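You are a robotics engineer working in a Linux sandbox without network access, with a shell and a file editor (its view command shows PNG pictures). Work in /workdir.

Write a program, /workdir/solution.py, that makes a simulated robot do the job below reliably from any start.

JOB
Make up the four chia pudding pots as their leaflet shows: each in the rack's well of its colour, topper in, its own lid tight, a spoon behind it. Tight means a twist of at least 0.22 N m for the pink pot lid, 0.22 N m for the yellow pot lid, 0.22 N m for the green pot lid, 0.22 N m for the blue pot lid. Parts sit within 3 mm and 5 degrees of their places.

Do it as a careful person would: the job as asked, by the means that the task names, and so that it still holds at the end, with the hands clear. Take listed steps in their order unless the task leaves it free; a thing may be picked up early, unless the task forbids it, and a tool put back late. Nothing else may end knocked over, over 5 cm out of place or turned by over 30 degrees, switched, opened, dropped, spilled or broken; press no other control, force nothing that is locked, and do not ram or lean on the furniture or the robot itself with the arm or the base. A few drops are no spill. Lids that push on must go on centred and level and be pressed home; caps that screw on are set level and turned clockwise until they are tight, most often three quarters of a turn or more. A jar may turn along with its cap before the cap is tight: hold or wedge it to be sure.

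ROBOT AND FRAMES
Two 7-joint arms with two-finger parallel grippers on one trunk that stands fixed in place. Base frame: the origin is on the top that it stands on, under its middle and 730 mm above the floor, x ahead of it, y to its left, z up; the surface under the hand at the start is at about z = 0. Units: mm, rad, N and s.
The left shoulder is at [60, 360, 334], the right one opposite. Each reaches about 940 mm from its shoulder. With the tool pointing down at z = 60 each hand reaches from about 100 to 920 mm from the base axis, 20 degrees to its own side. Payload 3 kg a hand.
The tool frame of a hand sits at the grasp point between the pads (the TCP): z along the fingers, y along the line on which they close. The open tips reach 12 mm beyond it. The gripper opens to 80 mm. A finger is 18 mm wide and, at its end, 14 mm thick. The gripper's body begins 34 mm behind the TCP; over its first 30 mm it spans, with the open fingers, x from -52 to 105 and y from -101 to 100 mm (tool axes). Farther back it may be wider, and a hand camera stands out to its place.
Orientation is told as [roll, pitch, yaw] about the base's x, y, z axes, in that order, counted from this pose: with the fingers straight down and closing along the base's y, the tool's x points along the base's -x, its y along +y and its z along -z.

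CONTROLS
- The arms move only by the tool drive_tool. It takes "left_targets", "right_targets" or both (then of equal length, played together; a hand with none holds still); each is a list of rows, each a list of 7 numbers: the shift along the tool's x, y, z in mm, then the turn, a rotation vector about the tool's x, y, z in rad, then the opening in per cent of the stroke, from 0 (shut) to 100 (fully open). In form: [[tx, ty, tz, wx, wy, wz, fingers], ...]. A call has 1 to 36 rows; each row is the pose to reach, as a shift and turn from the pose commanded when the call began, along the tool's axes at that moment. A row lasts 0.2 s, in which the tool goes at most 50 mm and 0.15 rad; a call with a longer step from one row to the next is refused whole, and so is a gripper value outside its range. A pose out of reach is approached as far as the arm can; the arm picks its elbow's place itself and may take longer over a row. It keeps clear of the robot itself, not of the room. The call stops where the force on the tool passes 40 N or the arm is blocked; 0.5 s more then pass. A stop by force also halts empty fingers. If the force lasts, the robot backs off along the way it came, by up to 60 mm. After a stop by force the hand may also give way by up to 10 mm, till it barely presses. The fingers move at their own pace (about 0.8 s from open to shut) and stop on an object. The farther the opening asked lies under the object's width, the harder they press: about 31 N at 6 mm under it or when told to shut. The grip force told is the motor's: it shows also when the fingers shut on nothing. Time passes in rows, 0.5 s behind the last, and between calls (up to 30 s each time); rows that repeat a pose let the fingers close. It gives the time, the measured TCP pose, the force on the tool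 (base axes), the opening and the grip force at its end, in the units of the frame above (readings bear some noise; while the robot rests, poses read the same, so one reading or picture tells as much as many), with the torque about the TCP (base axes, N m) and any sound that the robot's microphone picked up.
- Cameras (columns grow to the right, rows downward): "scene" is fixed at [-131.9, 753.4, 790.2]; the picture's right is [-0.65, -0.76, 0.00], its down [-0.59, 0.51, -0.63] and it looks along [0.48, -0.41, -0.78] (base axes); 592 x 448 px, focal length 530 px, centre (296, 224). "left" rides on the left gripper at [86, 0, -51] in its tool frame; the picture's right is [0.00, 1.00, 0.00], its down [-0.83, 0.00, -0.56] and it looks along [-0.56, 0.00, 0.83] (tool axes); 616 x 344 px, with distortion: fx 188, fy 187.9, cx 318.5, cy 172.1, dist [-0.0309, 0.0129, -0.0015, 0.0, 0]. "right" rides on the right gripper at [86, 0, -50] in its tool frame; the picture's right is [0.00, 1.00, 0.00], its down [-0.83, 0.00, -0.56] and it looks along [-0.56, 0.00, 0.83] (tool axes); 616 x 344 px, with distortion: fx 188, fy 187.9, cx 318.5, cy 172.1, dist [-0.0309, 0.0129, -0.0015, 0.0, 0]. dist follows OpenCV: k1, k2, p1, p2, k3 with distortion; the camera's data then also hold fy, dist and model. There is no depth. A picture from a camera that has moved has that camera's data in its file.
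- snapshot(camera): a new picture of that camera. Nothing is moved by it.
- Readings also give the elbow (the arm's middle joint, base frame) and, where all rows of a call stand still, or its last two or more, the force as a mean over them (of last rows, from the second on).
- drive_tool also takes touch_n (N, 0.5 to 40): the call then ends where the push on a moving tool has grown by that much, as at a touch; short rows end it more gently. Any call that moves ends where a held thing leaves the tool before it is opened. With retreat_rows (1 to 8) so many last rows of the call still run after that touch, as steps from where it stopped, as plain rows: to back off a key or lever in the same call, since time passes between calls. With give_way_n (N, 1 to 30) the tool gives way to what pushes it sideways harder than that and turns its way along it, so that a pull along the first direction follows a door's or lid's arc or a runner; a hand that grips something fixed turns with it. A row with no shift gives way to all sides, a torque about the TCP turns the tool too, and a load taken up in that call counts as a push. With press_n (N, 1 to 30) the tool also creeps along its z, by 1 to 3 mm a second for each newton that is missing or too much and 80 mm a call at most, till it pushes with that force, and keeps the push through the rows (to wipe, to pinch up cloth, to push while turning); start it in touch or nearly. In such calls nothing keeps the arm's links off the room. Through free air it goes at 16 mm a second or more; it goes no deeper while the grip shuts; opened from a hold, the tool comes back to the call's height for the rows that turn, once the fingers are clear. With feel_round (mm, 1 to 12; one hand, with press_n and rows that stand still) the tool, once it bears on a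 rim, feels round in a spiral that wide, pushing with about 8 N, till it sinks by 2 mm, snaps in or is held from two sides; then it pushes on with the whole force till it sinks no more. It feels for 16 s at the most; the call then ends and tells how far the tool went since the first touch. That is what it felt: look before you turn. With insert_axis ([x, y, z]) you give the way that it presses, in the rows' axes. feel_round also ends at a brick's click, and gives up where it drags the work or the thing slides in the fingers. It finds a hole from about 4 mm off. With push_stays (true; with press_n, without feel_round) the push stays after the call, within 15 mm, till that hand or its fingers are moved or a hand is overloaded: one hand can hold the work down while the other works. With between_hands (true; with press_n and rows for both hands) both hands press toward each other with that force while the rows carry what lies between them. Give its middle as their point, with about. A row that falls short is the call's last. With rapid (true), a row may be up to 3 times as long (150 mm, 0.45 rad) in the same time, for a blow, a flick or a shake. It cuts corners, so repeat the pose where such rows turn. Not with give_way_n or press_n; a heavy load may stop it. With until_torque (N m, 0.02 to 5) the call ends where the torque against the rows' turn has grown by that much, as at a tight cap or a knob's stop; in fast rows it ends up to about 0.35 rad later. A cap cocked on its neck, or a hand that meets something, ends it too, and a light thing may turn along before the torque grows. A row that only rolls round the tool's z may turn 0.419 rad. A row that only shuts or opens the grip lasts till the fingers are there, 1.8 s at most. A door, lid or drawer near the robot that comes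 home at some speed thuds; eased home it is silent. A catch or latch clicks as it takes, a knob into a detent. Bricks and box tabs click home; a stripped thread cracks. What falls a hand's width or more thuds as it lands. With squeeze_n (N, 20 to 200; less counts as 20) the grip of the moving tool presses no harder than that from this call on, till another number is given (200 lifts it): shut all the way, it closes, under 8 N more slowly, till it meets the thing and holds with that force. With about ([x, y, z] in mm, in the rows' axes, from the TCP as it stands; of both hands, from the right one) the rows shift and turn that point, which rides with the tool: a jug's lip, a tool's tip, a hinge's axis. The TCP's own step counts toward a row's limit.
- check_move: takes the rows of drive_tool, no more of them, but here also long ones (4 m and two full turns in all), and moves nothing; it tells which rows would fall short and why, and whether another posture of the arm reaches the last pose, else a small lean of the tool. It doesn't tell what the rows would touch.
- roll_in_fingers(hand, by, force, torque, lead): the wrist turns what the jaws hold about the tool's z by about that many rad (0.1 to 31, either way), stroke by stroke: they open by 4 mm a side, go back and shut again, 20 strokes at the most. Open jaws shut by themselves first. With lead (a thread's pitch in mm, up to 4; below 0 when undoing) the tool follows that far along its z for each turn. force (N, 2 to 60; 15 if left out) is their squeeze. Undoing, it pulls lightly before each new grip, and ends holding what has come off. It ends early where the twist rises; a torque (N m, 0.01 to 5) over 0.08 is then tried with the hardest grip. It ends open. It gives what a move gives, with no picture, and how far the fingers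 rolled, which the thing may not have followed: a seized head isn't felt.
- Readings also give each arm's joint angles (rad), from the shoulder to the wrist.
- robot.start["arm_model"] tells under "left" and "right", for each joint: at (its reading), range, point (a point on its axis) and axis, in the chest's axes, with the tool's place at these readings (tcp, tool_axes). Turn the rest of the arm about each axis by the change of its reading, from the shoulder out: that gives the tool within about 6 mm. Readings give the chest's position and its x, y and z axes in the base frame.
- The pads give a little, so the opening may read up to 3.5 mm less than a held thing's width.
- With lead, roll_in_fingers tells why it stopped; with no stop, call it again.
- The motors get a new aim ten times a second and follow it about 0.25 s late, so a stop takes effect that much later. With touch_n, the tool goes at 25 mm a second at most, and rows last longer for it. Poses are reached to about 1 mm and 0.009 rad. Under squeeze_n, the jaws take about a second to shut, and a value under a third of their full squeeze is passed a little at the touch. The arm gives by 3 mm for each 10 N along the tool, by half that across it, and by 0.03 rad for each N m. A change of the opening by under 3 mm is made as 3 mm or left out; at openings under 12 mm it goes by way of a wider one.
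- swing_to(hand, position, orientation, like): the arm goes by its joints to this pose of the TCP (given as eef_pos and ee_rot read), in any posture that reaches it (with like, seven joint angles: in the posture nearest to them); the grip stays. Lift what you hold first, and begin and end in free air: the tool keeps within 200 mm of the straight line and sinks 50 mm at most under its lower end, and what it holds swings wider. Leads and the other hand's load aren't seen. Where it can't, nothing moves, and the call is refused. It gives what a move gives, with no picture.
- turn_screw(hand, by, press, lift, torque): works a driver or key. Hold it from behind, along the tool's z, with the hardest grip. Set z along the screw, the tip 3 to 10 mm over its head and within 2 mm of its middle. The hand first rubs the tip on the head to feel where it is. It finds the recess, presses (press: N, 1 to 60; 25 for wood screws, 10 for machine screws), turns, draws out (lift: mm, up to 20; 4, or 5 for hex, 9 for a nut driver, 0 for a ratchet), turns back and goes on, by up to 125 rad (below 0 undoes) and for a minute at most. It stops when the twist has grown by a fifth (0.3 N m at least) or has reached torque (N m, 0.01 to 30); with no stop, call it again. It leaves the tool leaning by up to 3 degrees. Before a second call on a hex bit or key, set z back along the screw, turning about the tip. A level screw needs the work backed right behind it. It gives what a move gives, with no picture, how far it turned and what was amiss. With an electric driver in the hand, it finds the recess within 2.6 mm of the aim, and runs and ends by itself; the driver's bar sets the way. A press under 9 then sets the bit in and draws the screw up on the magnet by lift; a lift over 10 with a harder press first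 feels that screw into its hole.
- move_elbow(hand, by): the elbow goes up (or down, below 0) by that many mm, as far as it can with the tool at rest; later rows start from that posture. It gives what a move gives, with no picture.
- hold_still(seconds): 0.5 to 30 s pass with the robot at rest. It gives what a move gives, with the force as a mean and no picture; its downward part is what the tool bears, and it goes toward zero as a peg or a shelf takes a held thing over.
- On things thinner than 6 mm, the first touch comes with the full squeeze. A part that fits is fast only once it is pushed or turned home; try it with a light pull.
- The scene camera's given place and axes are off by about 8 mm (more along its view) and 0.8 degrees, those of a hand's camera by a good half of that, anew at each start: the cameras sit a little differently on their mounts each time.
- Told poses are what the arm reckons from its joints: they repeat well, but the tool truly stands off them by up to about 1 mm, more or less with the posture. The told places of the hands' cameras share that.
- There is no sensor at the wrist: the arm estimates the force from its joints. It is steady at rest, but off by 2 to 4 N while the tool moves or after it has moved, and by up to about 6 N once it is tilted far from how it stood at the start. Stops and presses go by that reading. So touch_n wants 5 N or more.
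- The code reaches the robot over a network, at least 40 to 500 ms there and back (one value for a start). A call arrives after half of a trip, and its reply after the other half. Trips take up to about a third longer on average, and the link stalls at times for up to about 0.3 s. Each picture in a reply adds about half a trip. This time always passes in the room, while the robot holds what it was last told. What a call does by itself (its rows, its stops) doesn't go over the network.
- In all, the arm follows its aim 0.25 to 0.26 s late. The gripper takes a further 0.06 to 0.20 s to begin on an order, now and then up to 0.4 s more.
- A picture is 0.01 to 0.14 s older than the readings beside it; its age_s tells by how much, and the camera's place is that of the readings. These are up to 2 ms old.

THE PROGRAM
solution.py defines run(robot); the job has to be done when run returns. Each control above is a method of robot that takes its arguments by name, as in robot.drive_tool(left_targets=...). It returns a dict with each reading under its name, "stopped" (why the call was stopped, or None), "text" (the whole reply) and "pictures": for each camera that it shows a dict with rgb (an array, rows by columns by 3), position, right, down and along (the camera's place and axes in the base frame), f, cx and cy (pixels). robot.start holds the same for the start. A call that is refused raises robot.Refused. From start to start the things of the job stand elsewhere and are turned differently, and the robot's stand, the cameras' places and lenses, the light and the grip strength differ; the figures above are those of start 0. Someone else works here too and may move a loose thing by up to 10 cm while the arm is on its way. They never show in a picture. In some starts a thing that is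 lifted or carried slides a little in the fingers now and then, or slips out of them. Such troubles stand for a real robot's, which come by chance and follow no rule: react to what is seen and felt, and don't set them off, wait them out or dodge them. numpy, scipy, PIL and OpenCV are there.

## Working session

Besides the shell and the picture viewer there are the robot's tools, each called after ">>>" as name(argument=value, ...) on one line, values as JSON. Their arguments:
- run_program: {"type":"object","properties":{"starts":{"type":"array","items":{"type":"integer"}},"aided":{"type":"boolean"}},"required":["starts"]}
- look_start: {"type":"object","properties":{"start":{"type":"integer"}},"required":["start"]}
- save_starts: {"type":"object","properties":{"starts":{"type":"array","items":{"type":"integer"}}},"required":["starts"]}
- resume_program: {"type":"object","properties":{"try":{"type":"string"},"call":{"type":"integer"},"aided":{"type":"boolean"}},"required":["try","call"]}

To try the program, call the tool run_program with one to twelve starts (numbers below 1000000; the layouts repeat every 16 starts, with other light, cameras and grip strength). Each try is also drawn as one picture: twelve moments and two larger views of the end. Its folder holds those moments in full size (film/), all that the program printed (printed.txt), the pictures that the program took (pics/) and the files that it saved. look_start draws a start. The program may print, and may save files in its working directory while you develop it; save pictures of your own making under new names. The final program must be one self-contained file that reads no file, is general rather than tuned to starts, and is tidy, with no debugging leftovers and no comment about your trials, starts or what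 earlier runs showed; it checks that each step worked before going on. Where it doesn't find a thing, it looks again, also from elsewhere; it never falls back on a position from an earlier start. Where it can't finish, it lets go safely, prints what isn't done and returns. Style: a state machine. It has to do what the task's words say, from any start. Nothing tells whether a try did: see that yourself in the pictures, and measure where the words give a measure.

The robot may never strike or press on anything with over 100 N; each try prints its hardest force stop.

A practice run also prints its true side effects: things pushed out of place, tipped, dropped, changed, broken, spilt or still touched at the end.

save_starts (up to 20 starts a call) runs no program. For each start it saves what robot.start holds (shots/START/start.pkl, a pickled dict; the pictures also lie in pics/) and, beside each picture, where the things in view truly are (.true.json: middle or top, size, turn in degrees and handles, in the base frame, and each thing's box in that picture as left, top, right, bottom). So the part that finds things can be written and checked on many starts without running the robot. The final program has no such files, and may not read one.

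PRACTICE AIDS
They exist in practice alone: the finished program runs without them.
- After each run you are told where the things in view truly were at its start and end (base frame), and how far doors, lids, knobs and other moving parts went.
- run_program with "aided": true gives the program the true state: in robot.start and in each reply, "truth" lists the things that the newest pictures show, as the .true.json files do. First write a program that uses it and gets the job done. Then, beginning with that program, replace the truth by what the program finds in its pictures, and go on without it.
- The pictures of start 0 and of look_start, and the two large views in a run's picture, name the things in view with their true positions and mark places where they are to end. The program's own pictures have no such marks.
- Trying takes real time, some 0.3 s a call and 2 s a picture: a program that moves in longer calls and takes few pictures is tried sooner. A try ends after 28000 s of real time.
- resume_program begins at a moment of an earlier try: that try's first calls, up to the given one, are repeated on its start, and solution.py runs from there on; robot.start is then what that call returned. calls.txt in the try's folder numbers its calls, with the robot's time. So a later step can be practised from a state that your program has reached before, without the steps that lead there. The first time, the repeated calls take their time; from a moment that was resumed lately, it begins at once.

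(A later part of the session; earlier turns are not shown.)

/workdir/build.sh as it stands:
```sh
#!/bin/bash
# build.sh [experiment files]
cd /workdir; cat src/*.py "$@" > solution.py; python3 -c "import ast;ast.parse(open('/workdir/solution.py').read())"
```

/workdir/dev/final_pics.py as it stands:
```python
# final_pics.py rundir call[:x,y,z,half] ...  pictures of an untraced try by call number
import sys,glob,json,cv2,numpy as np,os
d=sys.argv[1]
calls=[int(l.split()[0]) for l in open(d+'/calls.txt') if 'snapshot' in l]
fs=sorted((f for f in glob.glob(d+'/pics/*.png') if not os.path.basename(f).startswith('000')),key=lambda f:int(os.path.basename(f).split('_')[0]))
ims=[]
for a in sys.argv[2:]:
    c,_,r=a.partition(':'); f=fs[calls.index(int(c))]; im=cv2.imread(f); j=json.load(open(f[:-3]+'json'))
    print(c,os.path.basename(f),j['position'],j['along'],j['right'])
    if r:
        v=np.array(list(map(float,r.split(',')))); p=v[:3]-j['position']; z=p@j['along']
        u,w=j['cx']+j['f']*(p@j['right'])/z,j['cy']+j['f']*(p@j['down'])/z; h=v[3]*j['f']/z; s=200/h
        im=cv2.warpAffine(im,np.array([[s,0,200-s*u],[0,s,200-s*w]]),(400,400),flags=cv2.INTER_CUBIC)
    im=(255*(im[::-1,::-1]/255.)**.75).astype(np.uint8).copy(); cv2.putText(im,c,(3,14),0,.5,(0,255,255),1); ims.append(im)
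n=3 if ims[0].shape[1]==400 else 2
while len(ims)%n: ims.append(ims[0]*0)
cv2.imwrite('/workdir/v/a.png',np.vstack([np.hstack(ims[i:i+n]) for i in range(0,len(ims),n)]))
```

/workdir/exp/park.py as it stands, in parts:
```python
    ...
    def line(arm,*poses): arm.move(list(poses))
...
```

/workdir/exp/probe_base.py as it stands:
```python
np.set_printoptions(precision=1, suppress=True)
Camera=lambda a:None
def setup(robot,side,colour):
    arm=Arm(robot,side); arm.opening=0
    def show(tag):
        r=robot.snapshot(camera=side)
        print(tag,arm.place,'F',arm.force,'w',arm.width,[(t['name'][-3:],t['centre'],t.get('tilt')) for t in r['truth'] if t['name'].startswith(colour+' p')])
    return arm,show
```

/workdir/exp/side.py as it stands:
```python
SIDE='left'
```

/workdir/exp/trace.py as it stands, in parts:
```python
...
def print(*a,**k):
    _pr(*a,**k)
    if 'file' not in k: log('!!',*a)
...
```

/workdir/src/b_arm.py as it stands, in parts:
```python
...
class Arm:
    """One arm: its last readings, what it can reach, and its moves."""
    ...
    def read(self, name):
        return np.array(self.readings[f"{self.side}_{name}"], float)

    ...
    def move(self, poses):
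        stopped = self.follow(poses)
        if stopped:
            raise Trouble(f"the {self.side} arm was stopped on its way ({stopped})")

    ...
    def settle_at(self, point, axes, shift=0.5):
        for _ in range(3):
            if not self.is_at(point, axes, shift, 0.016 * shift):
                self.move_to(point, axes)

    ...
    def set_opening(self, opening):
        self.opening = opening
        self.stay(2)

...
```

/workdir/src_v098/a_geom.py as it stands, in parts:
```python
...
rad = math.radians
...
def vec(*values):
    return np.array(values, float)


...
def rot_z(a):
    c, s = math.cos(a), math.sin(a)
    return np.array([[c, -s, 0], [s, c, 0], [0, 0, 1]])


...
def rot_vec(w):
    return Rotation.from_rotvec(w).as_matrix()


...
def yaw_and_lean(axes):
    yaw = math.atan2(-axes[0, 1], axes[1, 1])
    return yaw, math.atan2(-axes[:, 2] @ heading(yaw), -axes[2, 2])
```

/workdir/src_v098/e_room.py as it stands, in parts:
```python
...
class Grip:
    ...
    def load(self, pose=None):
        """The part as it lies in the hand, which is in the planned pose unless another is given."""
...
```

```bash
cd /workdir; cat > dev/snaps.py <<'EOF'
import glob,json,os,sys
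d=sys.argv[1]; a,b=map(float,sys.argv[2:4])
C=[l.split() for l in open(d+'/calls.txt')]
calls=[(int(c[0]),float(c[1])) for c in C if c[3]=='snapshot']
fs=sorted((f for f in glob.glob(d+'/pics/*.png') if not os.path.basename(f).startswith('000')),key=lambda f:int(os.path.basename(f).split('_')[0]))
for (c,t),f in zip(calls,fs):
    j=json.load(open(f[:-3]+'json'))
    if a<t<b: print(c,int(t),f.split('_')[-1][0],[int(x) for x in j['position']],end=' | ')
EOF
python3 dev/snaps.py runs/099_start1153 600 1400
```

```text
337 606 l [278, 235, 216] | 342 612 l [188, -150, 177] | 350 627 l [260, 243, 224] | 358 636 l [259, 242, 211] | 362 643 l [288, 113, 191] | 404 722 l [275, 116, 181] | 410 735 l [469, -86, 164] | 418 749 l [252, 163, 210] | 426 758 l [252, 163, 191] | 429 764 l [483, 226, 260] | 433 771 l [168, 105, 260] | 440 787 r [345, -71, 430] | 444 792 r [345, 189, 429] | 451 807 l [347, 581, 431] | 454 810 l [347, 320, 431] | 457 821 l [407, 450, 430] | 461 826 l [286, 740, 430] | 468 843 r [406, 59, 429] | 471 846 r [374, -271, 429] | 478 861 l [499, 400, 164] | 487 880 l [264, 86, 210] | 496 906 l [267, 86, 199] | 500 913 l [264, -45, 191] | 546 996 l [264, -41, 177] | 552 1008 l [485, 139, 260] | 556 1015 l [209, 134, 259] | 563 1031 r [345, -190, 430] | 567 1035 r [344, 69, 429] | 573 1047 l [347, 460, 429] | 577 1051 l [347, 201, 432] | 581 1063 l [406, 330, 431] | 584 1067 l [287, 620, 431] | 590 1082 r [404, -61, 432] | 593 1086 r [376, -390, 430] | 597 1122 r [215, 0, 258] | 601 1127 r [343, 225, 259] | 605 1144 r [266, -27, 259] | 608 1147 r [306, -97, 259] | 612 1162 r [397, -137, 185] | 629 1194 r [346, -132, 430] | 632 1197 r [345, 129, 429] | 639 1212 l [346, 521, 430] | 643 1216 l [347, 259, 429] | 647 1230 l [407, 390, 431] | 650 1234 l [287, 679, 431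] | 656 1251 r [403, 0, 429] | 659 1254 r [377, -330, 430] | 663 1289 r [211, -1, 259] | 667 1294 r [341, 222, 260] | 671 1310 r [266, -27, 260] | 674 1313 r [305, -97, 259] | 683 1341 l [354, -45, 231] | 706 1383 r [346, -70, 429] | 710 1388 r [345, 189, 430] | 
```

View /workdir/runs/099_start1153/film.png

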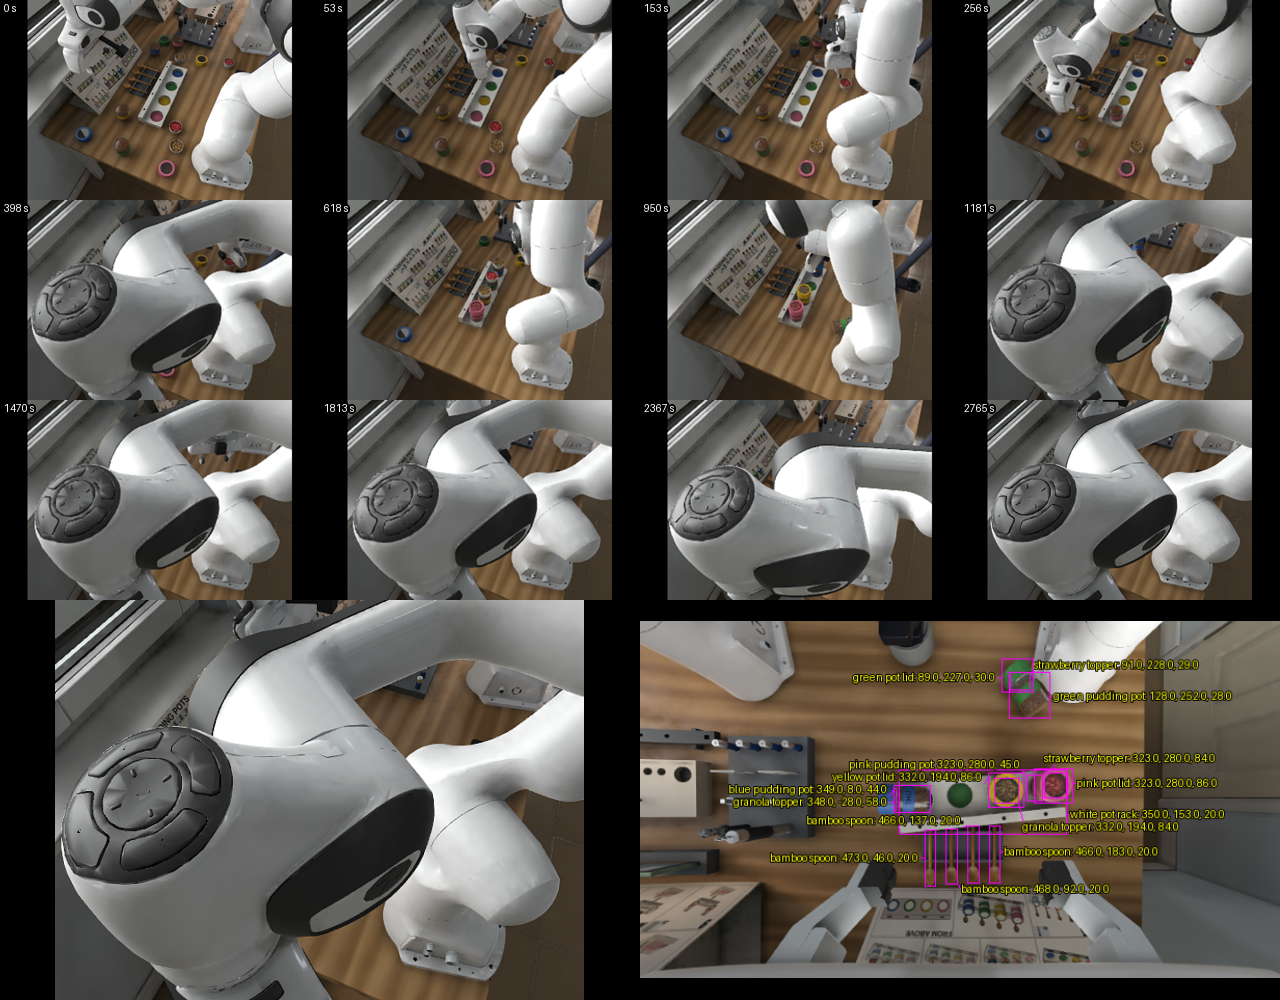

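```bash
cd /workdir && python3 - <<'EOF'
C=[l.split() for l in open('runs/099_start1153/calls.txt')]
for a,b in((417,427),(487,497),(500,547)):
    print(' '.join('%s:%s%.1f'%(C[i-1][0],C[i-1][3][0],float(C[i-1][1])-float(C[i-2][1])) for i in range(a,b)))
EOF
python3 dev/final_pics.py runs/099_start1153 418 426 500 546
```

```text
417:d3.2 418:s0.1 419:d1.2 420:d1.0 421:d2.1 422:d1.2 423:d1.1 424:d1.3 425:d1.2 426:s0.1
487:s0.0 488:d1.3 489:d1.3 490:d0.9 491:d18.0 492:d1.2 493:d1.2 494:d0.9 495:d1.2 496:s0.1
500:s0.1 501:d1.0 502:d1.0 503:d1.0 504:d2.2 505:d1.3 506:d1.2 507:d7.0 508:d1.0 509:d1.3 510:d7.4 511:d1.6 512:d1.2 513:d7.0 514:d1.0 515:d1.3 516:d7.4 517:d1.4 518:d1.2 519:d1.1 520:d1.2 521:d1.2 522:d1.9 523:d1.1 524:d1.2 525:d2.5 526:d1.7 527:d1.2 528:d1.2 529:d1.1 530:d1.2 531:d2.0 532:d0.9 533:d1.2 534:d2.6 535:d1.3 536:d1.2 537:d1.2 538:d1.1 539:d1.2 540:d0.9 541:d1.0 542:d1.2 543:d0.9 544:d1.4 545:d1.2 546:s0.0
418 463_left.png [252.6, 163.5, 210.4] [0.43, -0.3607, -0.8277] [0.6404, 0.7681, -0.002]
426 471_left.png [252.1, 163.7, 191.8] [0.4276, -0.3578, -0.8301] [0.641, 0.7675, -0.0007]
500 549_left.png [264.3, -45.2, 191.2] [0.3669, 0.4356, -0.8219] [-0.7618, 0.6479, 0.0033]
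546 596_left.png [264.1, -41.4, 177.6] [0.3797, 0.412, -0.8283] [-0.7321, 0.6812, 0.0033]
```

View /workdir/v/a.png

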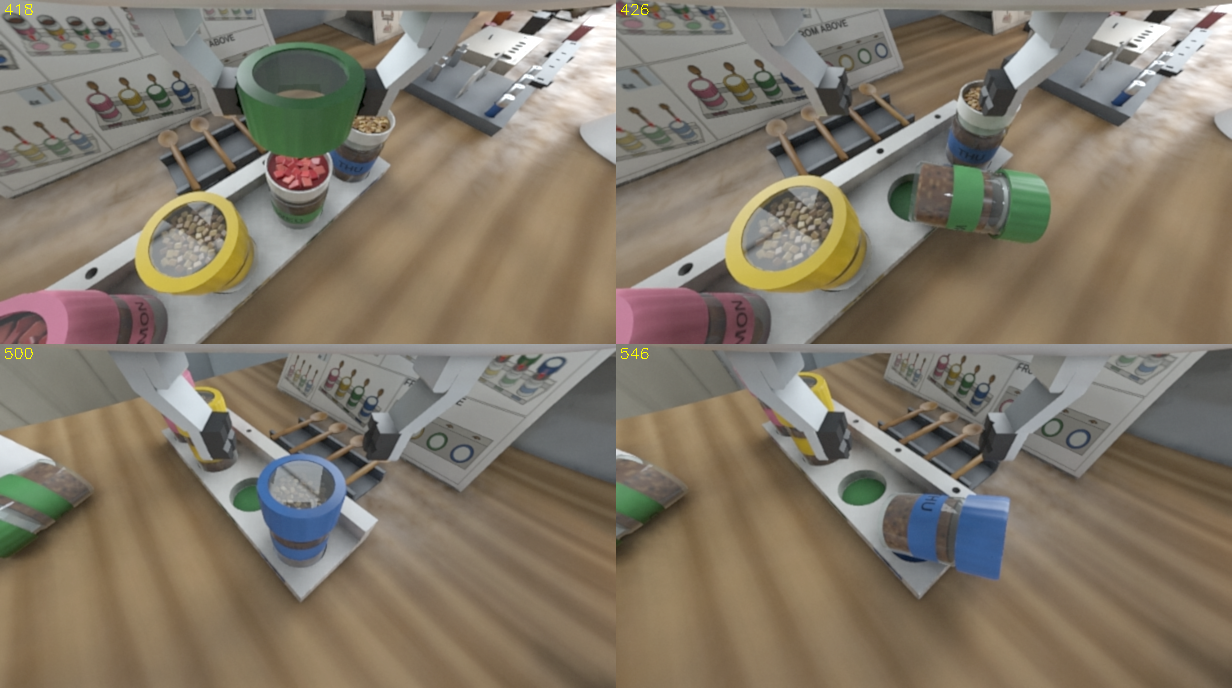

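```bash
cd /workdir && cat > exp/p5.py <<'EOF'
def run(robot):
    arm=Arm(robot,'left'); arm.opening=0; colour=COLOUR
    def truth():
        T=robot.snapshot(camera='left')['truth']
        g=lambda n:next((t for t in T if t['name']==n),None)
        return g(colour+' pot lid'),g(colour+' pudding pot'),g('white pot rack')
    def cling():
        l,p,r=truth(); cling.last=(l['centre'],l['yaw'],l.get('tilt'),r and r['centre'][:2]); return l.get('tilt',0)>=2
    place,axes=arm.pose
    def wig(shifts,turns):
        p,a=arm.pose
        arm.move([(p+a@vec(*s),a@rot_vec(vec(*w))) for s,w in zip(shifts,turns)]+[(p,a)])
    Z=(0,0,0)
    M={'x4':lambda:wig([(4,0,0),(4,0,0),Z,(-4,0,0),(-4,0,0)],[Z]*5),
       'pitch':lambda:wig([Z]*5,[(0,.12,0),(0,.12,0),Z,(0,-.12,0),(0,-.12,0)]),
       'yaw':lambda:wig([Z]*5,[(0,0,.12),(0,0,.12),Z,(0,0,-.12),(0,0,-.12)]),
       'y4':lambda:wig([(0,4,0),(0,4,0),Z,(0,-4,0),(0,-4,0)],[Z]*5)}
    names=list(M); turn=0; off=0.0; last=True
    for k in range(N):
        if k: 
            if not last: off+=STEP
            l,_,_=truth()
            arm.settle_at(place,rot_z(rad(off))@axes); arm.set_opening(0)
        w=arm.width; gf=arm.read('grip_force'); arm.set_opening(70.4); last=cling(); line='%.1f hand %.1f w%.1f g%.0f %s'%(off,math.degrees(yaw_and_lean(arm.axes)[0]),w,gf,cling.last)
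        if last:
            for j in range(8):
                n=names[(turn+j)%len(names)]; M[n](); c=cling(); line+=' %s:%s'%(n,'held' if c else 'FREE')
                if not c: break
            turn+=1; line+=' %s'%(cling.last,)
            if c: print(line); return
        print(line.replace('.0,',',').replace('.0]',']'))
EOF
echo "COLOUR='green'; N=30; STEP=0.7" > exp/side.py; ./build.sh exp/probe_base.py exp/side.py exp/p5.py
```

```text
(no output)
```

>>> resume_program(try="099_start1153", call=421, aided=true)

```text
start 1153: the program ran to its end; ended at 923 s after 195 calls; force stops 0; side effects: none; picture: runs/100_start1153/film.png
truly, at the start (base frame, mm): white pot rack middle [334.0, 148.0, 20.0], turned -90.0 degrees; pink pudding pot middle [390.0, -167.0, 39.0], turned -106.0 degrees; strawberry topper middle [110.0, -144.0, 13.0], turned -77.0 degrees; bamboo spoon middle [466.0, 183.0, 20.0], turned 89.0 degrees; yellow pudding pot middle [449.0, 326.0, 39.0], turned -119.0 degrees; granola topper middle [195.0, 371.0, 13.0], turned -103.0 degrees; bamboo spoon middle [465.0, 137.0, 20.0], turned 89.0 degrees; green pudding pot middle [377.0, 461.0, 39.0], turned -89.0 degrees; strawberry topper middle [227.0, 295.0, 13.0], turned -85.0 degrees; bamboo spoon middle [464.0, 91.0, 20.0], turned 89.0 degrees; blue pudding pot middle [478.0, -68.0, 39.0], turned -109.0 degrees; granola topper middle [347.0, -84.0, 13.0], turned -163.0 degrees; bamboo spoon middle [463.0, 45.0, 20.0], turned 89.0 degrees; pink pot lid middle [198.0, 465.0, 14.0], turned -78.0 degrees; yellow pot lid middle [240.0, -107.0, 14.0], turned -66.0 degrees; green pot lid middle [470.0, -173.0, 14.0], turned 0.0 degrees
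truly, at the end (base frame, mm): white pot rack middle [331.0, 151.0, 20.0], turned -90.0 degrees; pink pudding pot middle [316.0, 280.0, 45.0], turned -12.0 degrees; strawberry topper middle [316.0, 110.0, 84.0], turned -72.0 degrees; bamboo spoon middle [466.0, 183.0, 20.0], turned 89.0 degrees; yellow pudding pot middle [316.0, 194.0, 45.0], turned 80.0 degrees; granola topper middle [318.0, 23.0, 84.0], turned -143.0 degrees; bamboo spoon middle [465.0, 137.0, 20.0], turned 89.0 degrees; green pudding pot middle [316.0, 109.0, 45.0], turned -151.0 degrees; strawberry topper middle [316.0, 280.0, 84.0], turned 119.0 degrees; bamboo spoon middle [464.0, 91.0, 20.0], turned 89.0 degrees; blue pudding pot middle [317.0, 22.0, 45.0], turned -149.0 degrees; granola topper middle [317.0, 194.0, 84.0], turned 96.0 degrees; bamboo spoon middle [463.0, 45.0, 20.0], turned 89.0 degrees; pink pot lid middle [316.0, 280.0, 86.0], turned -54.0 degrees; yellow pot lid middle [316.0, 194.0, 86.0], turned 5.0 degrees; green pot lid middle [316.0, 109.0, 91.0], turned 46.0 degrees
EE ([318, 106, 91], 50, 0, [333, 149])
0.0 hand -39.9 w58.5 g44 ([316, 103, 92], 50, 3, [333, 149]) pitch:FREE ([319, 106, 91], 50, 0, [333, 149])
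0.0 hand -39.9 w58.5 g45 ([322, 111, 93], 50, 4, [333, 149]) yaw:FREE ([318, 106, 91], 47, 0, [333, 149])
0.0 hand -39.9 w58.5 g45 ([322, 111, 93], 47, 4, [333, 149]) y4:held x4:FREE ([318, 105, 91], 47, 0, [333, 149])
0.0 hand -39.9 w58.1 g45 ([322, 110, 93], 47, 4, [333, 149]) x4:FREE ([318, 105, 91], 46, 0, [333, 149])
0.0 hand -39.9 w58.5 g45 ([319, 106, 91], 46, 0, [333, 149])
0.7 hand -39.4 w58.1 g45 ([319, 106, 91], 46, 0, [333, 149])
1.4 hand -38.4 w58.1 g45 ([322, 111, 93], 46, 4, [333, 149]) pitch:FREE ([318, 106, 91], 46, 0, [333, 149])
1.4 hand -38.7 w58.1 g44 ([322, 111, 93], 46, 4, [333, 149]) yaw:held y4:held x4:FREE ([318, 106, 91], 46, 0, [333, 149])
1.4 hand -38.7 w58.1 g44 ([319, 107, 91], 46, 0, [333, 149])
2.1 hand -37.6 w58.1 g45 ([319, 107, 91], 46, 0, [333, 149])
2.8 hand -37.2 w58.1 g45 ([319, 107, 91], 46, 0, [333, 149])
3.5 hand -36.1 w58.1 g45 ([318, 106, 91], 46, 0, [333, 149])
4.2 hand -36.2 w57.8 g45 ([318, 107, 91], 45, 0, [333, 149])
4.9 hand -35.1 w57.8 g44 ([322, 112, 93], 45, 5, [333, 149]) y4:held x4:FREE ([318, 106, 91], 46, 0, [333, 149])
4.9 hand -34.8 w57.8 g45 ([315, 103, 93], 46, 3, [333, 149]) x4:FREE ([319, 107, 91], 46, 0, [333, 149])
4.9 hand -34.8 w57.8 g45 ([319, 107, 91], 46, 0, [333, 149])
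5.6 hand -34.5 w57.8 g44 ([318, 106, 91], 46, 0, [333, 149])
6.3 hand -33.7 w57.8 g45 ([322, 111, 93], 46, 4, [333, 149]) pitch:FREE ([316, 108, 91], 48, 0, [331, 151])
6.3 hand -33.5 w57.8 g45 ([316, 108, 91], 48, 0, [331, 152])
7.0 hand -33.0 w57.8 g45 ([319, 113, 93], 48, 4, [331, 152]) yaw:FREE ([316, 108, 91], 49, 0, [331, 152])
7.0 hand -33.0 w57.8 g45 ([316, 108, 91], 49, 0, [331, 152])
7.7 hand -32.2 w57.8 g45 ([316, 109, 91], 49, 0, [331, 152])
8.4 hand -31.7 w57.8 g45 ([316, 109, 91], 49, 0, [331, 152])
9.1 hand -30.7 w57.8 g45 ([316, 109, 91], 49, 0, [331, 152])
9.8 hand -29.8 w57.8 g45 ([316, 108, 91], 49, 0, [331, 152])
10.5 hand -29.8 w57.8 g45 ([313, 104, 93], 49, 4, [331, 152]) y4:held x4:FREE ([317, 109, 91], 49, 0, [331, 152])
10.5 hand -29.4 w57.8 g45 ([314, 104, 93], 49, 3, [331, 151]) x4:FREE ([316, 109, 91], 48, 0, [331, 151])
10.5 hand -29.4 w57.8 g44 ([313, 104, 93], 48, 4, [331, 151]) pitch:FREE ([317, 109, 91], 47, 0, [331, 151])
10.5 hand -29.3 w57.8 g45 ([313, 104, 93], 47, 4, [331, 151]) yaw:held y4:held x4:FREE ([316, 109, 91], 46, 0, [331, 151])
```

```bash
cd /workdir; cat $(ls -d runs/* | tail -1)/printed.txt | head -12
```

```text
0.0 hand -39.9 w58.5 g45 ([323, 111, 93], 50, 4, [333, 149]) x4:FREE ([318, 106, 91], 50, 0, [333, 149])
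0.0 hand -39.9 w58.5 g44 ([316, 103, 92], 50, 3, [333, 149]) pitch:FREE ([319, 106, 91], 50, 0, [333, 149])
0.0 hand -39.9 w58.5 g45 ([322, 111, 93], 50, 4, [333, 149]) yaw:FREE ([318, 106, 91], 47, 0, [333, 149])
0.0 hand -39.9 w58.5 g45 ([322, 111, 93], 47, 4, [333, 149]) y4:held x4:FREE ([318, 105, 91], 47, 0, [333, 149])
0.0 hand -39.9 w58.1 g45 ([322, 110, 93], 47, 4, [333, 149]) x4:FREE ([318, 105, 91], 46, 0, [333, 149])
0.0 hand -39.9 w58.5 g45 ([319, 106, 91], 46, 0, [333, 149])
0.7 hand -39.4 w58.1 g45 ([319, 106, 91], 46, 0, [333, 149])
1.4 hand -38.4 w58.1 g45 ([322, 111, 93], 46, 4, [333, 149]) pitch:FREE ([318, 106, 91], 46, 0, [333, 149])
1.4 hand -38.7 w58.1 g44 ([322, 111, 93], 46, 4, [333, 149]) yaw:held y4:held x4:FREE ([318, 106, 91], 46, 0, [333, 149])
1.4 hand -38.7 w58.1 g44 ([319, 107, 91], 46, 0, [333, 149])
2.1 hand -37.6 w58.1 g45 ([319, 107, 91], 46, 0, [333, 149])
2.8 hand -37.2 w58.1 g45 ([319, 107, 91], 46, 0, [333, 149])
```

```bash
cd /workdir; grep -n "strip_off\|STRIPPING\|def let_go\|def screw\|LID_OPENING" src/*.py; cat exp/p4.py; cat exp/p5.py; cat exp/probe_base.py
```

```text
src/b_arm.py:12:FULL_OPENING, TOUCH, STRIPPING_PUSH, STIFFNESS = 80.0, 7.0, 30.0, 2.6
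src/b_arm.py:235:    def strip_off(self, push=STRIPPING_PUSH):
src/f_job.py:239:LID_OPENING, BOWL_OPENING, BOWL_TIPS, BOWL_THICKNESS = 70.0, 22.0, 95.5, 5.0
src/f_job.py:589:    def let_go(self):
src/f_job.py:594:            arm.strip_off(STRIPPING_PUSH if part in self.room.rack.inside() else TOUCH)
src/f_job.py:625:    def screw(self, sweep, lid, angle, push, **options):
src/f_job.py:639:        arm.set_opening(LID_OPENING)
src/f_job.py:646:        sweeps = sweeps_for(self.room, arms, lid.place + (Lid.tips - 2) * UP, LID_OPENING, stack, TURNING_LEANS)
src/f_job.py:648:        sweep = self.hover_for(sweeps, lid.place + Lid.tips * UP, LID_OPENING)
src/f_job.py:662:        arm.strip_off()
def run(robot):
    side=SIDE
    arm,show=setup(robot,side,'green')
    so=arm.set_opening
    def spy(o): so(o); show('op%d'%o)
    arm.set_opening=spy
    arm.set_opening(70.4)
    arm.strip_off(); print(arm.readings['stopped']); show('dip')
    away=arm.place+20*UP; arm.move([(away,arm.axes),(away+35*UP,arm.axes)]); show('up')
def run(robot):
    arm=Arm(robot,'left'); arm.opening=0; colour=COLOUR
    def truth():
        T=robot.snapshot(camera='left')['truth']
        g=lambda n:next((t for t in T if t['name']==n),None)
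        return g(colour+' pot lid'),g(colour+' pudding pot'),g('white pot rack')
    def cling():
        l,p,r=truth(); cling.last=(l['centre'],l['yaw'],l.get('tilt'),r and r['centre'][:2]); return l.get('tilt',0)>=2
    place,axes=arm.pose
    def wig(shifts,turns):
        p,a=arm.pose
        arm.move([(p+a@vec(*s),a@rot_vec(vec(*w))) for s,w in zip(shifts,turns)]+[(p,a)])
    Z=(0,0,0)
    M={'x4':lambda:wig([(4,0,0),(4,0,0),Z,(-4,0,0),(-4,0,0)],[Z]*5),
       'pitch':lambda:wig([Z]*5,[(0,.12,0),(0,.12,0),Z,(0,-.12,0),(0,-.12,0)]),
       'yaw':lambda:wig([Z]*5,[(0,0,.12),(0,0,.12),Z,(0,0,-.12),(0,0,-.12)]),
       'y4':lambda:wig([(0,4,0),(0,4,0),Z,(0,-4,0),(0,-4,0)],[Z]*5)}
    names=list(M); turn=0; off=0.0; last=True
    for k in range(N):
        if k: 
            if not last: off+=STEP
            l,_,_=truth()
            arm.settle_at(place,rot_z(rad(off))@axes); arm.set_opening(0)
        w=arm.width; gf=arm.read('grip_force'); arm.set_opening(70.4); last=cling(); line='%.1f hand %.1f w%.1f g%.0f %s'%(off,math.degrees(yaw_and_lean(arm.axes)[0]),w,gf,cling.last)
        if last:
            for j in range(8):
                n=names[(turn+j)%len(names)]; M[n](); c=cling(); line+=' %s:%s'%(n,'held' if c else 'FREE')
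                if not c: break
            turn+=1; line+=' %s'%(cling.last,)
            if c: print(line); return
        print(line.replace('.0,',',').replace('.0]',']'))
np.set_printoptions(precision=1, suppress=True)
Camera=lambda a:None
def setup(robot,side,colour):
    arm=Arm(robot,side); arm.opening=0
    def show(tag):
        r=robot.snapshot(camera=side)
        print(tag,arm.place,'F',arm.force,'w',arm.width,[(t['name'][-3:],t['centre'],t.get('tilt')) for t in r['truth'] if t['name'].startswith(colour+' p')])
    return arm,show
```

```bash
cd /workdir; cat src/b_arm.py
```

```text
# ---------------------------------------------------------------------------------------------
# Arms
# ---------------------------------------------------------------------------------------------

UPPER_ARM, FOREARM, FOREARM_BEND = 326.6, 392.8, 0.2116
WRIST_TO_TCP, WRIST_OFFSET = 207.0, 88.0
WRIST_NEAREST, WRIST_FARTHEST, ELBOW_ROOM, MOST_INTRUSION = 209.0, 705.0, 340.0, 140.0
ROLL_RANGE = (-3.45, 1.9)
HOME_BEARING, HOME_JOINTS = rad(60), [-1.05, -0.8, 0.0, 2.6, 0.0, 1.35, 0.0]
ROW_SHIFT, ROW_TURN, ROWS_PER_CALL = 40.0, 0.13, 36
FULL_OPENING, TOUCH, STRIPPING_PUSH, STIFFNESS = 80.0, 7.0, 30.0, 2.6

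# A finger in two parts, as corners (outward from the pad's face, along the tool's z).
FINGER_PARTS = (((0, 13), (15, 13), (0, -10), (15, -10)), ((3, -8), (16, -6), (28, -21), (28, -37), (12, -37)))


def straight(start, end, shift=ROW_SHIFT):
    """The poses, a row apart, that lead from one (point, axes) pose to another."""
    (p0, a0), (p1, a1) = start, end
    w = turn_between(a0, a1)
    n = max(1, math.ceil(norm(p1 - p0) / shift), math.ceil(norm(w) / ROW_TURN))
    return [(p0 + (p1 - p0) * k / n, a0 @ rot_vec(w * k / n)) for k in range(1, n + 1)]


class Arm:
    """One arm: its last readings, what it can reach, and its moves."""

    def __init__(self, robot, side):
        self.robot, self.side = robot, side
        self.readings = robot.start
        self.shoulder = vec(*robot.start["chest position"]) + robot.start["arm_model"][side]["point"][0]
        self.outward = 1 if side == "left" else -1
        self.home = at_height(self.shoulder + 320 * heading(self.outward * HOME_BEARING), 400)
        self.opening = self.width
        self.camera = Camera(self)

    def read(self, name):
        return np.array(self.readings[f"{self.side}_{name}"], float)

    @property
    def place(self):
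        return self.read("eef_pos")

    @property
    def axes(self):
        return Rotation.from_euler("xyz", self.read("ee_rot")).as_matrix() @ FINGERS_DOWN

    @property
    def pose(self):
        return self.place, self.axes

    @property
    def width(self):
        return float(self.read("grip_width"))

    @property
    def force(self):
        return self.read("ft_force")

    def bearing(self, point):
        return math.atan2(point[1] - self.shoulder[1], point[0] - self.shoulder[0])

    def radius(self, point):
        return norm(point[:2] - self.shoulder[:2])

    def swivel(self, point, yaw):
        """The yaw relative to the arm's bearing, on the turn that the last joint can make."""
        middle = self.outward * sum(ROLL_RANGE) / 2
        return middle + wrap(yaw - self.bearing(point) - middle)

    def margin(self, point, axes):
        """How far inside the reach a pose lies with the elbow up, in mm; below 0 it is outside."""
        along = axes[:, 2]
        flange = point - WRIST_TO_TCP * along - self.shoulder
        forearm = unit(at_height(flange, 0))
        forward = along[2] * forearm - (along @ forearm) * UP
        for _ in range(4):
            offset = unit(forearm - (forearm @ along) * along)
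            offset *= math.copysign(1, -offset @ forward)
            wrist = flange - WRIST_OFFSET * offset
            span = norm(wrist)
            cosine = (FOREARM ** 2 + span ** 2 - UPPER_ARM ** 2) / (2 * FOREARM * span)
            dip = math.acos(max(-1, min(cosine, 1))) - FOREARM_BEND - math.asin(wrist[2] / span)
            forearm = math.cos(dip) * unit(at_height(wrist, 0)) - math.sin(dip) * UP
        roll = self.outward * math.atan2(-offset @ axes[:, 1], -offset @ axes[:, 0])
        middle, half = sum(ROLL_RANGE) / 2, (ROLL_RANGE[1] - ROLL_RANGE[0]) / 2
        bend = math.atan2(forearm @ offset, forearm @ along)
        return min(span - WRIST_NEAREST, WRIST_FARTHEST - span, MOST_INTRUSION - self.intrusion(point, axes),
                   100 * (half - abs(wrap(roll - middle))), 100 * (bend + 0.4), 100 * (2.95 - bend))

    def intrusion(self, point, axes):
        """How far the wrist is inside the room that is best left to the other arm's shoulder."""
        wrist = point - WRIST_TO_TCP * axes[:, 2]
        return max(0.0, ELBOW_ROOM - norm((wrist - self.shoulder * (1, -1, 1))[:2]))

    def within_reach(self, point, axes):
        """The point, moved along its radius toward the middle of the reach as far as needed."""
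        step = heading(self.bearing(point)) * math.copysign(6, 500 - self.radius(point))
        tries = [point + k * step for k in range(40)]
        return next((moved for moved in tries if self.margin(moved, axes) > 4), point)

    def arc(self, start, point, yaw, lean, height, lane):
        """Poses that lead from a pose up to a height, round the shoulder, and down to a point.

        With a lane the hand goes to that x first, and keeps to it while it crosses and turns.
        """
        place, (yaw0, lean0) = start[0], yaw_and_lean(start[1])
        swivel0 = self.swivel(place, yaw0)
        if norm(place - self.place) < 1:
            roll = self.outward * self.read("joint angles")[6]
            swivel0 = roll + wrap(swivel0 - roll)
        first = vec(self.bearing(place), self.radius(place), max(height, place[2]), swivel0, lean0)
        last = vec(self.bearing(point), self.radius(point), max(height, point[2]), self.swivel(point, yaw), lean)
        level = []
        for share in np.linspace(0, 1, 41):
            bearing, radius, z, swivel, tilt = first + (last - first) * (ramp(share, 0.5, 0.6) if lane else share)
            axes = attitude(bearing + swivel, tilt)
            passed = at_height(self.shoulder + radius * heading(bearing), z)
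            if lane:
                passed[0] += (lane - passed[0]) * min(1.0, 5 * share, 5 * (1 - share))
            level.append((self.within_reach(passed, axes), axes))
        across = level[:1]
        for pose, following in zip(level[1:], level[2:] + [None]):
            if following is None or len(straight(across[-1], following)) > 1:
                across += straight(across[-1], pose)
        return straight(start, level[0]), across[1:], straight(level[-1], (point, attitude(yaw, lean)))

    def rows(self, poses):
        """Poses as rows, whose turns run on smoothly beyond half a turn."""
        place, axes = self.pose
        percent = float(np.clip(100 * self.opening / FULL_OPENING, 0, 100))
        rows, last = [], np.zeros(3)
        for point, turned in poses:
            turn = turn_between(axes, turned)
            last = min((turn + k * math.tau * unit(turn) for k in (0, -1, 1)), key=lambda w: norm(w - last))
            rows.append([*map(float, axes.T @ (point - place)), *map(float, last), percent])
        return {f"{self.side}_targets": rows}

    def can_follow(self, before, way, after):
        some = way[::-math.ceil(len(way) / (ROWS_PER_CALL - len(before) - len(after)))][::-1]
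        return "fall short" not in self.robot.check_move(**self.rows([*before, *some, *after]))["text"]

    def send(self, poses, **options):
        self.readings = self.robot.drive_tool(**self.rows(poses), **options)
        return self.readings["stopped"]

    def follow(self, poses, **options):
        """Go through (point, axes) poses. Gives the reason if the arm was stopped on the way."""
        left = poses[:1] + [row for pair in zip(poses, poses[1:]) for row in straight(*pair)] + poses[-1:]
        while left:
            rows = straight(self.pose, left[0]) + left[1:]
            rows, left = rows[:ROWS_PER_CALL], rows[ROWS_PER_CALL:]
            stopped = self.send(rows, **options)
            if not stopped and not self.is_at(*rows[-1], 6, 0.08):
                stopped = self.send(straight(self.pose, rows[-1]) + rows[-1:], **options)
            if stopped:
                return stopped
            if not self.is_at(*rows[-1], 6, 0.08):
                raise Trouble(f"the {self.side} arm cannot go on")
        return None

    def is_at(self, point, axes, shift, turn):
        return norm((self.place - point) * (1, 1, 0.5)) < shift and norm(turn_between(self.axes, axes)) < turn

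    def move(self, poses):
        stopped = self.follow(poses)
        if stopped:
            raise Trouble(f"the {self.side} arm was stopped on its way ({stopped})")

    def move_to(self, point, axes=None):
        self.move([(point, self.axes if axes is None else axes)])

    def settle_at(self, point, axes, shift=0.5):
        for _ in range(3):
            if not self.is_at(point, axes, shift, 0.016 * shift):
                self.move_to(point, axes)

    def feel_to(self, point, axes, touch=TOUCH):
        """Go gently toward a point. Tells whether something was met on the way."""
        return bool(self.follow(straight(self.pose, (point, axes), 4.5), touch_n=touch))

    def is_barred(self, point, axes, touch=TOUCH):
        """Feel toward a point. Tells whether something is in the way: one touch may be the joints' friction."""
        for _ in range(3):
            last = self.place
            if not self.feel_to(point, axes, touch) or norm(self.place - point) < 2.5:
                return False
        return norm(self.place - last) < 2 or self.feel_to(point, axes, touch)

    def stay(self, rows, **options):
        return self.send([self.pose] * rows, **options)

    def pressing(self, push):
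        """The options of a call in which the tool presses straight down."""
        return {"press_n": push, "insert_axis": [float(value) for value in self.axes.T @ -UP]}

    def ease_off(self):
        """Take back the way by which the arm has given under a downward push."""
        if self.force[2] > 4:
            self.send([(self.place + (self.force[2] - 2) / STIFFNESS * UP, self.axes)] * 2)

    def spin(self, angle, **options):
        """Turn about the vertical through the TCP. Gives the reason if the turn was stopped."""
        place, axes = self.pose
        count = math.ceil(abs(angle) / ROW_TURN)
        return self.send([(place, rot_z(angle * k / count) @ axes) for k in range(1, count + 1)], **options)

    def travel(self, way):
        """Follow a route, and bring the elbow back up if it has wandered to the side."""
        self.move(way)
        if abs(self.read("joint angles")[2]) > 0.3:
            self.readings = self.robot.move_elbow(hand=self.side, by=300)

    def arrives(self, way):
        """Try a route, if there is one. Tells whether the hand has come to its end."""
        try:
            if way:
                self.travel(way)
        except Trouble as trouble:
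            print(f"Going another way: {trouble}")
            return False
        return bool(way)

    def swing_home(self):
        """Rise and go by the joints to the parking place, into a posture with the elbow up."""
        self.move_to(self.within_reach(at_height(self.place, max(self.place[2], 300)), self.axes))
        self.readings = self.robot.swing_to(hand=self.side, position=self.home.tolist(), like=HOME_JOINTS,
                                            orientation=[0.0, 0.0, self.bearing(self.home)])

    def set_opening(self, opening):
        self.opening = opening
        self.stay(2)

    def strip_off(self, push=STRIPPING_PUSH):
        """Sink a little with open fingers. If a thing clings to one and holds it back, push on till it comes off."""
        place, axes = self.pose
        for _ in range(3):
            if not self.feel_to(place - 4 * UP, axes) or not self.feel_to(place - 10 * UP, axes, push):
                return

    def close_on(self, width, name):
        self.set_opening(0)
        if abs(self.width - width) > 3:
            raise Trouble(f"the fingers closed to {self.width:.0f} mm instead of on the {name}")
```

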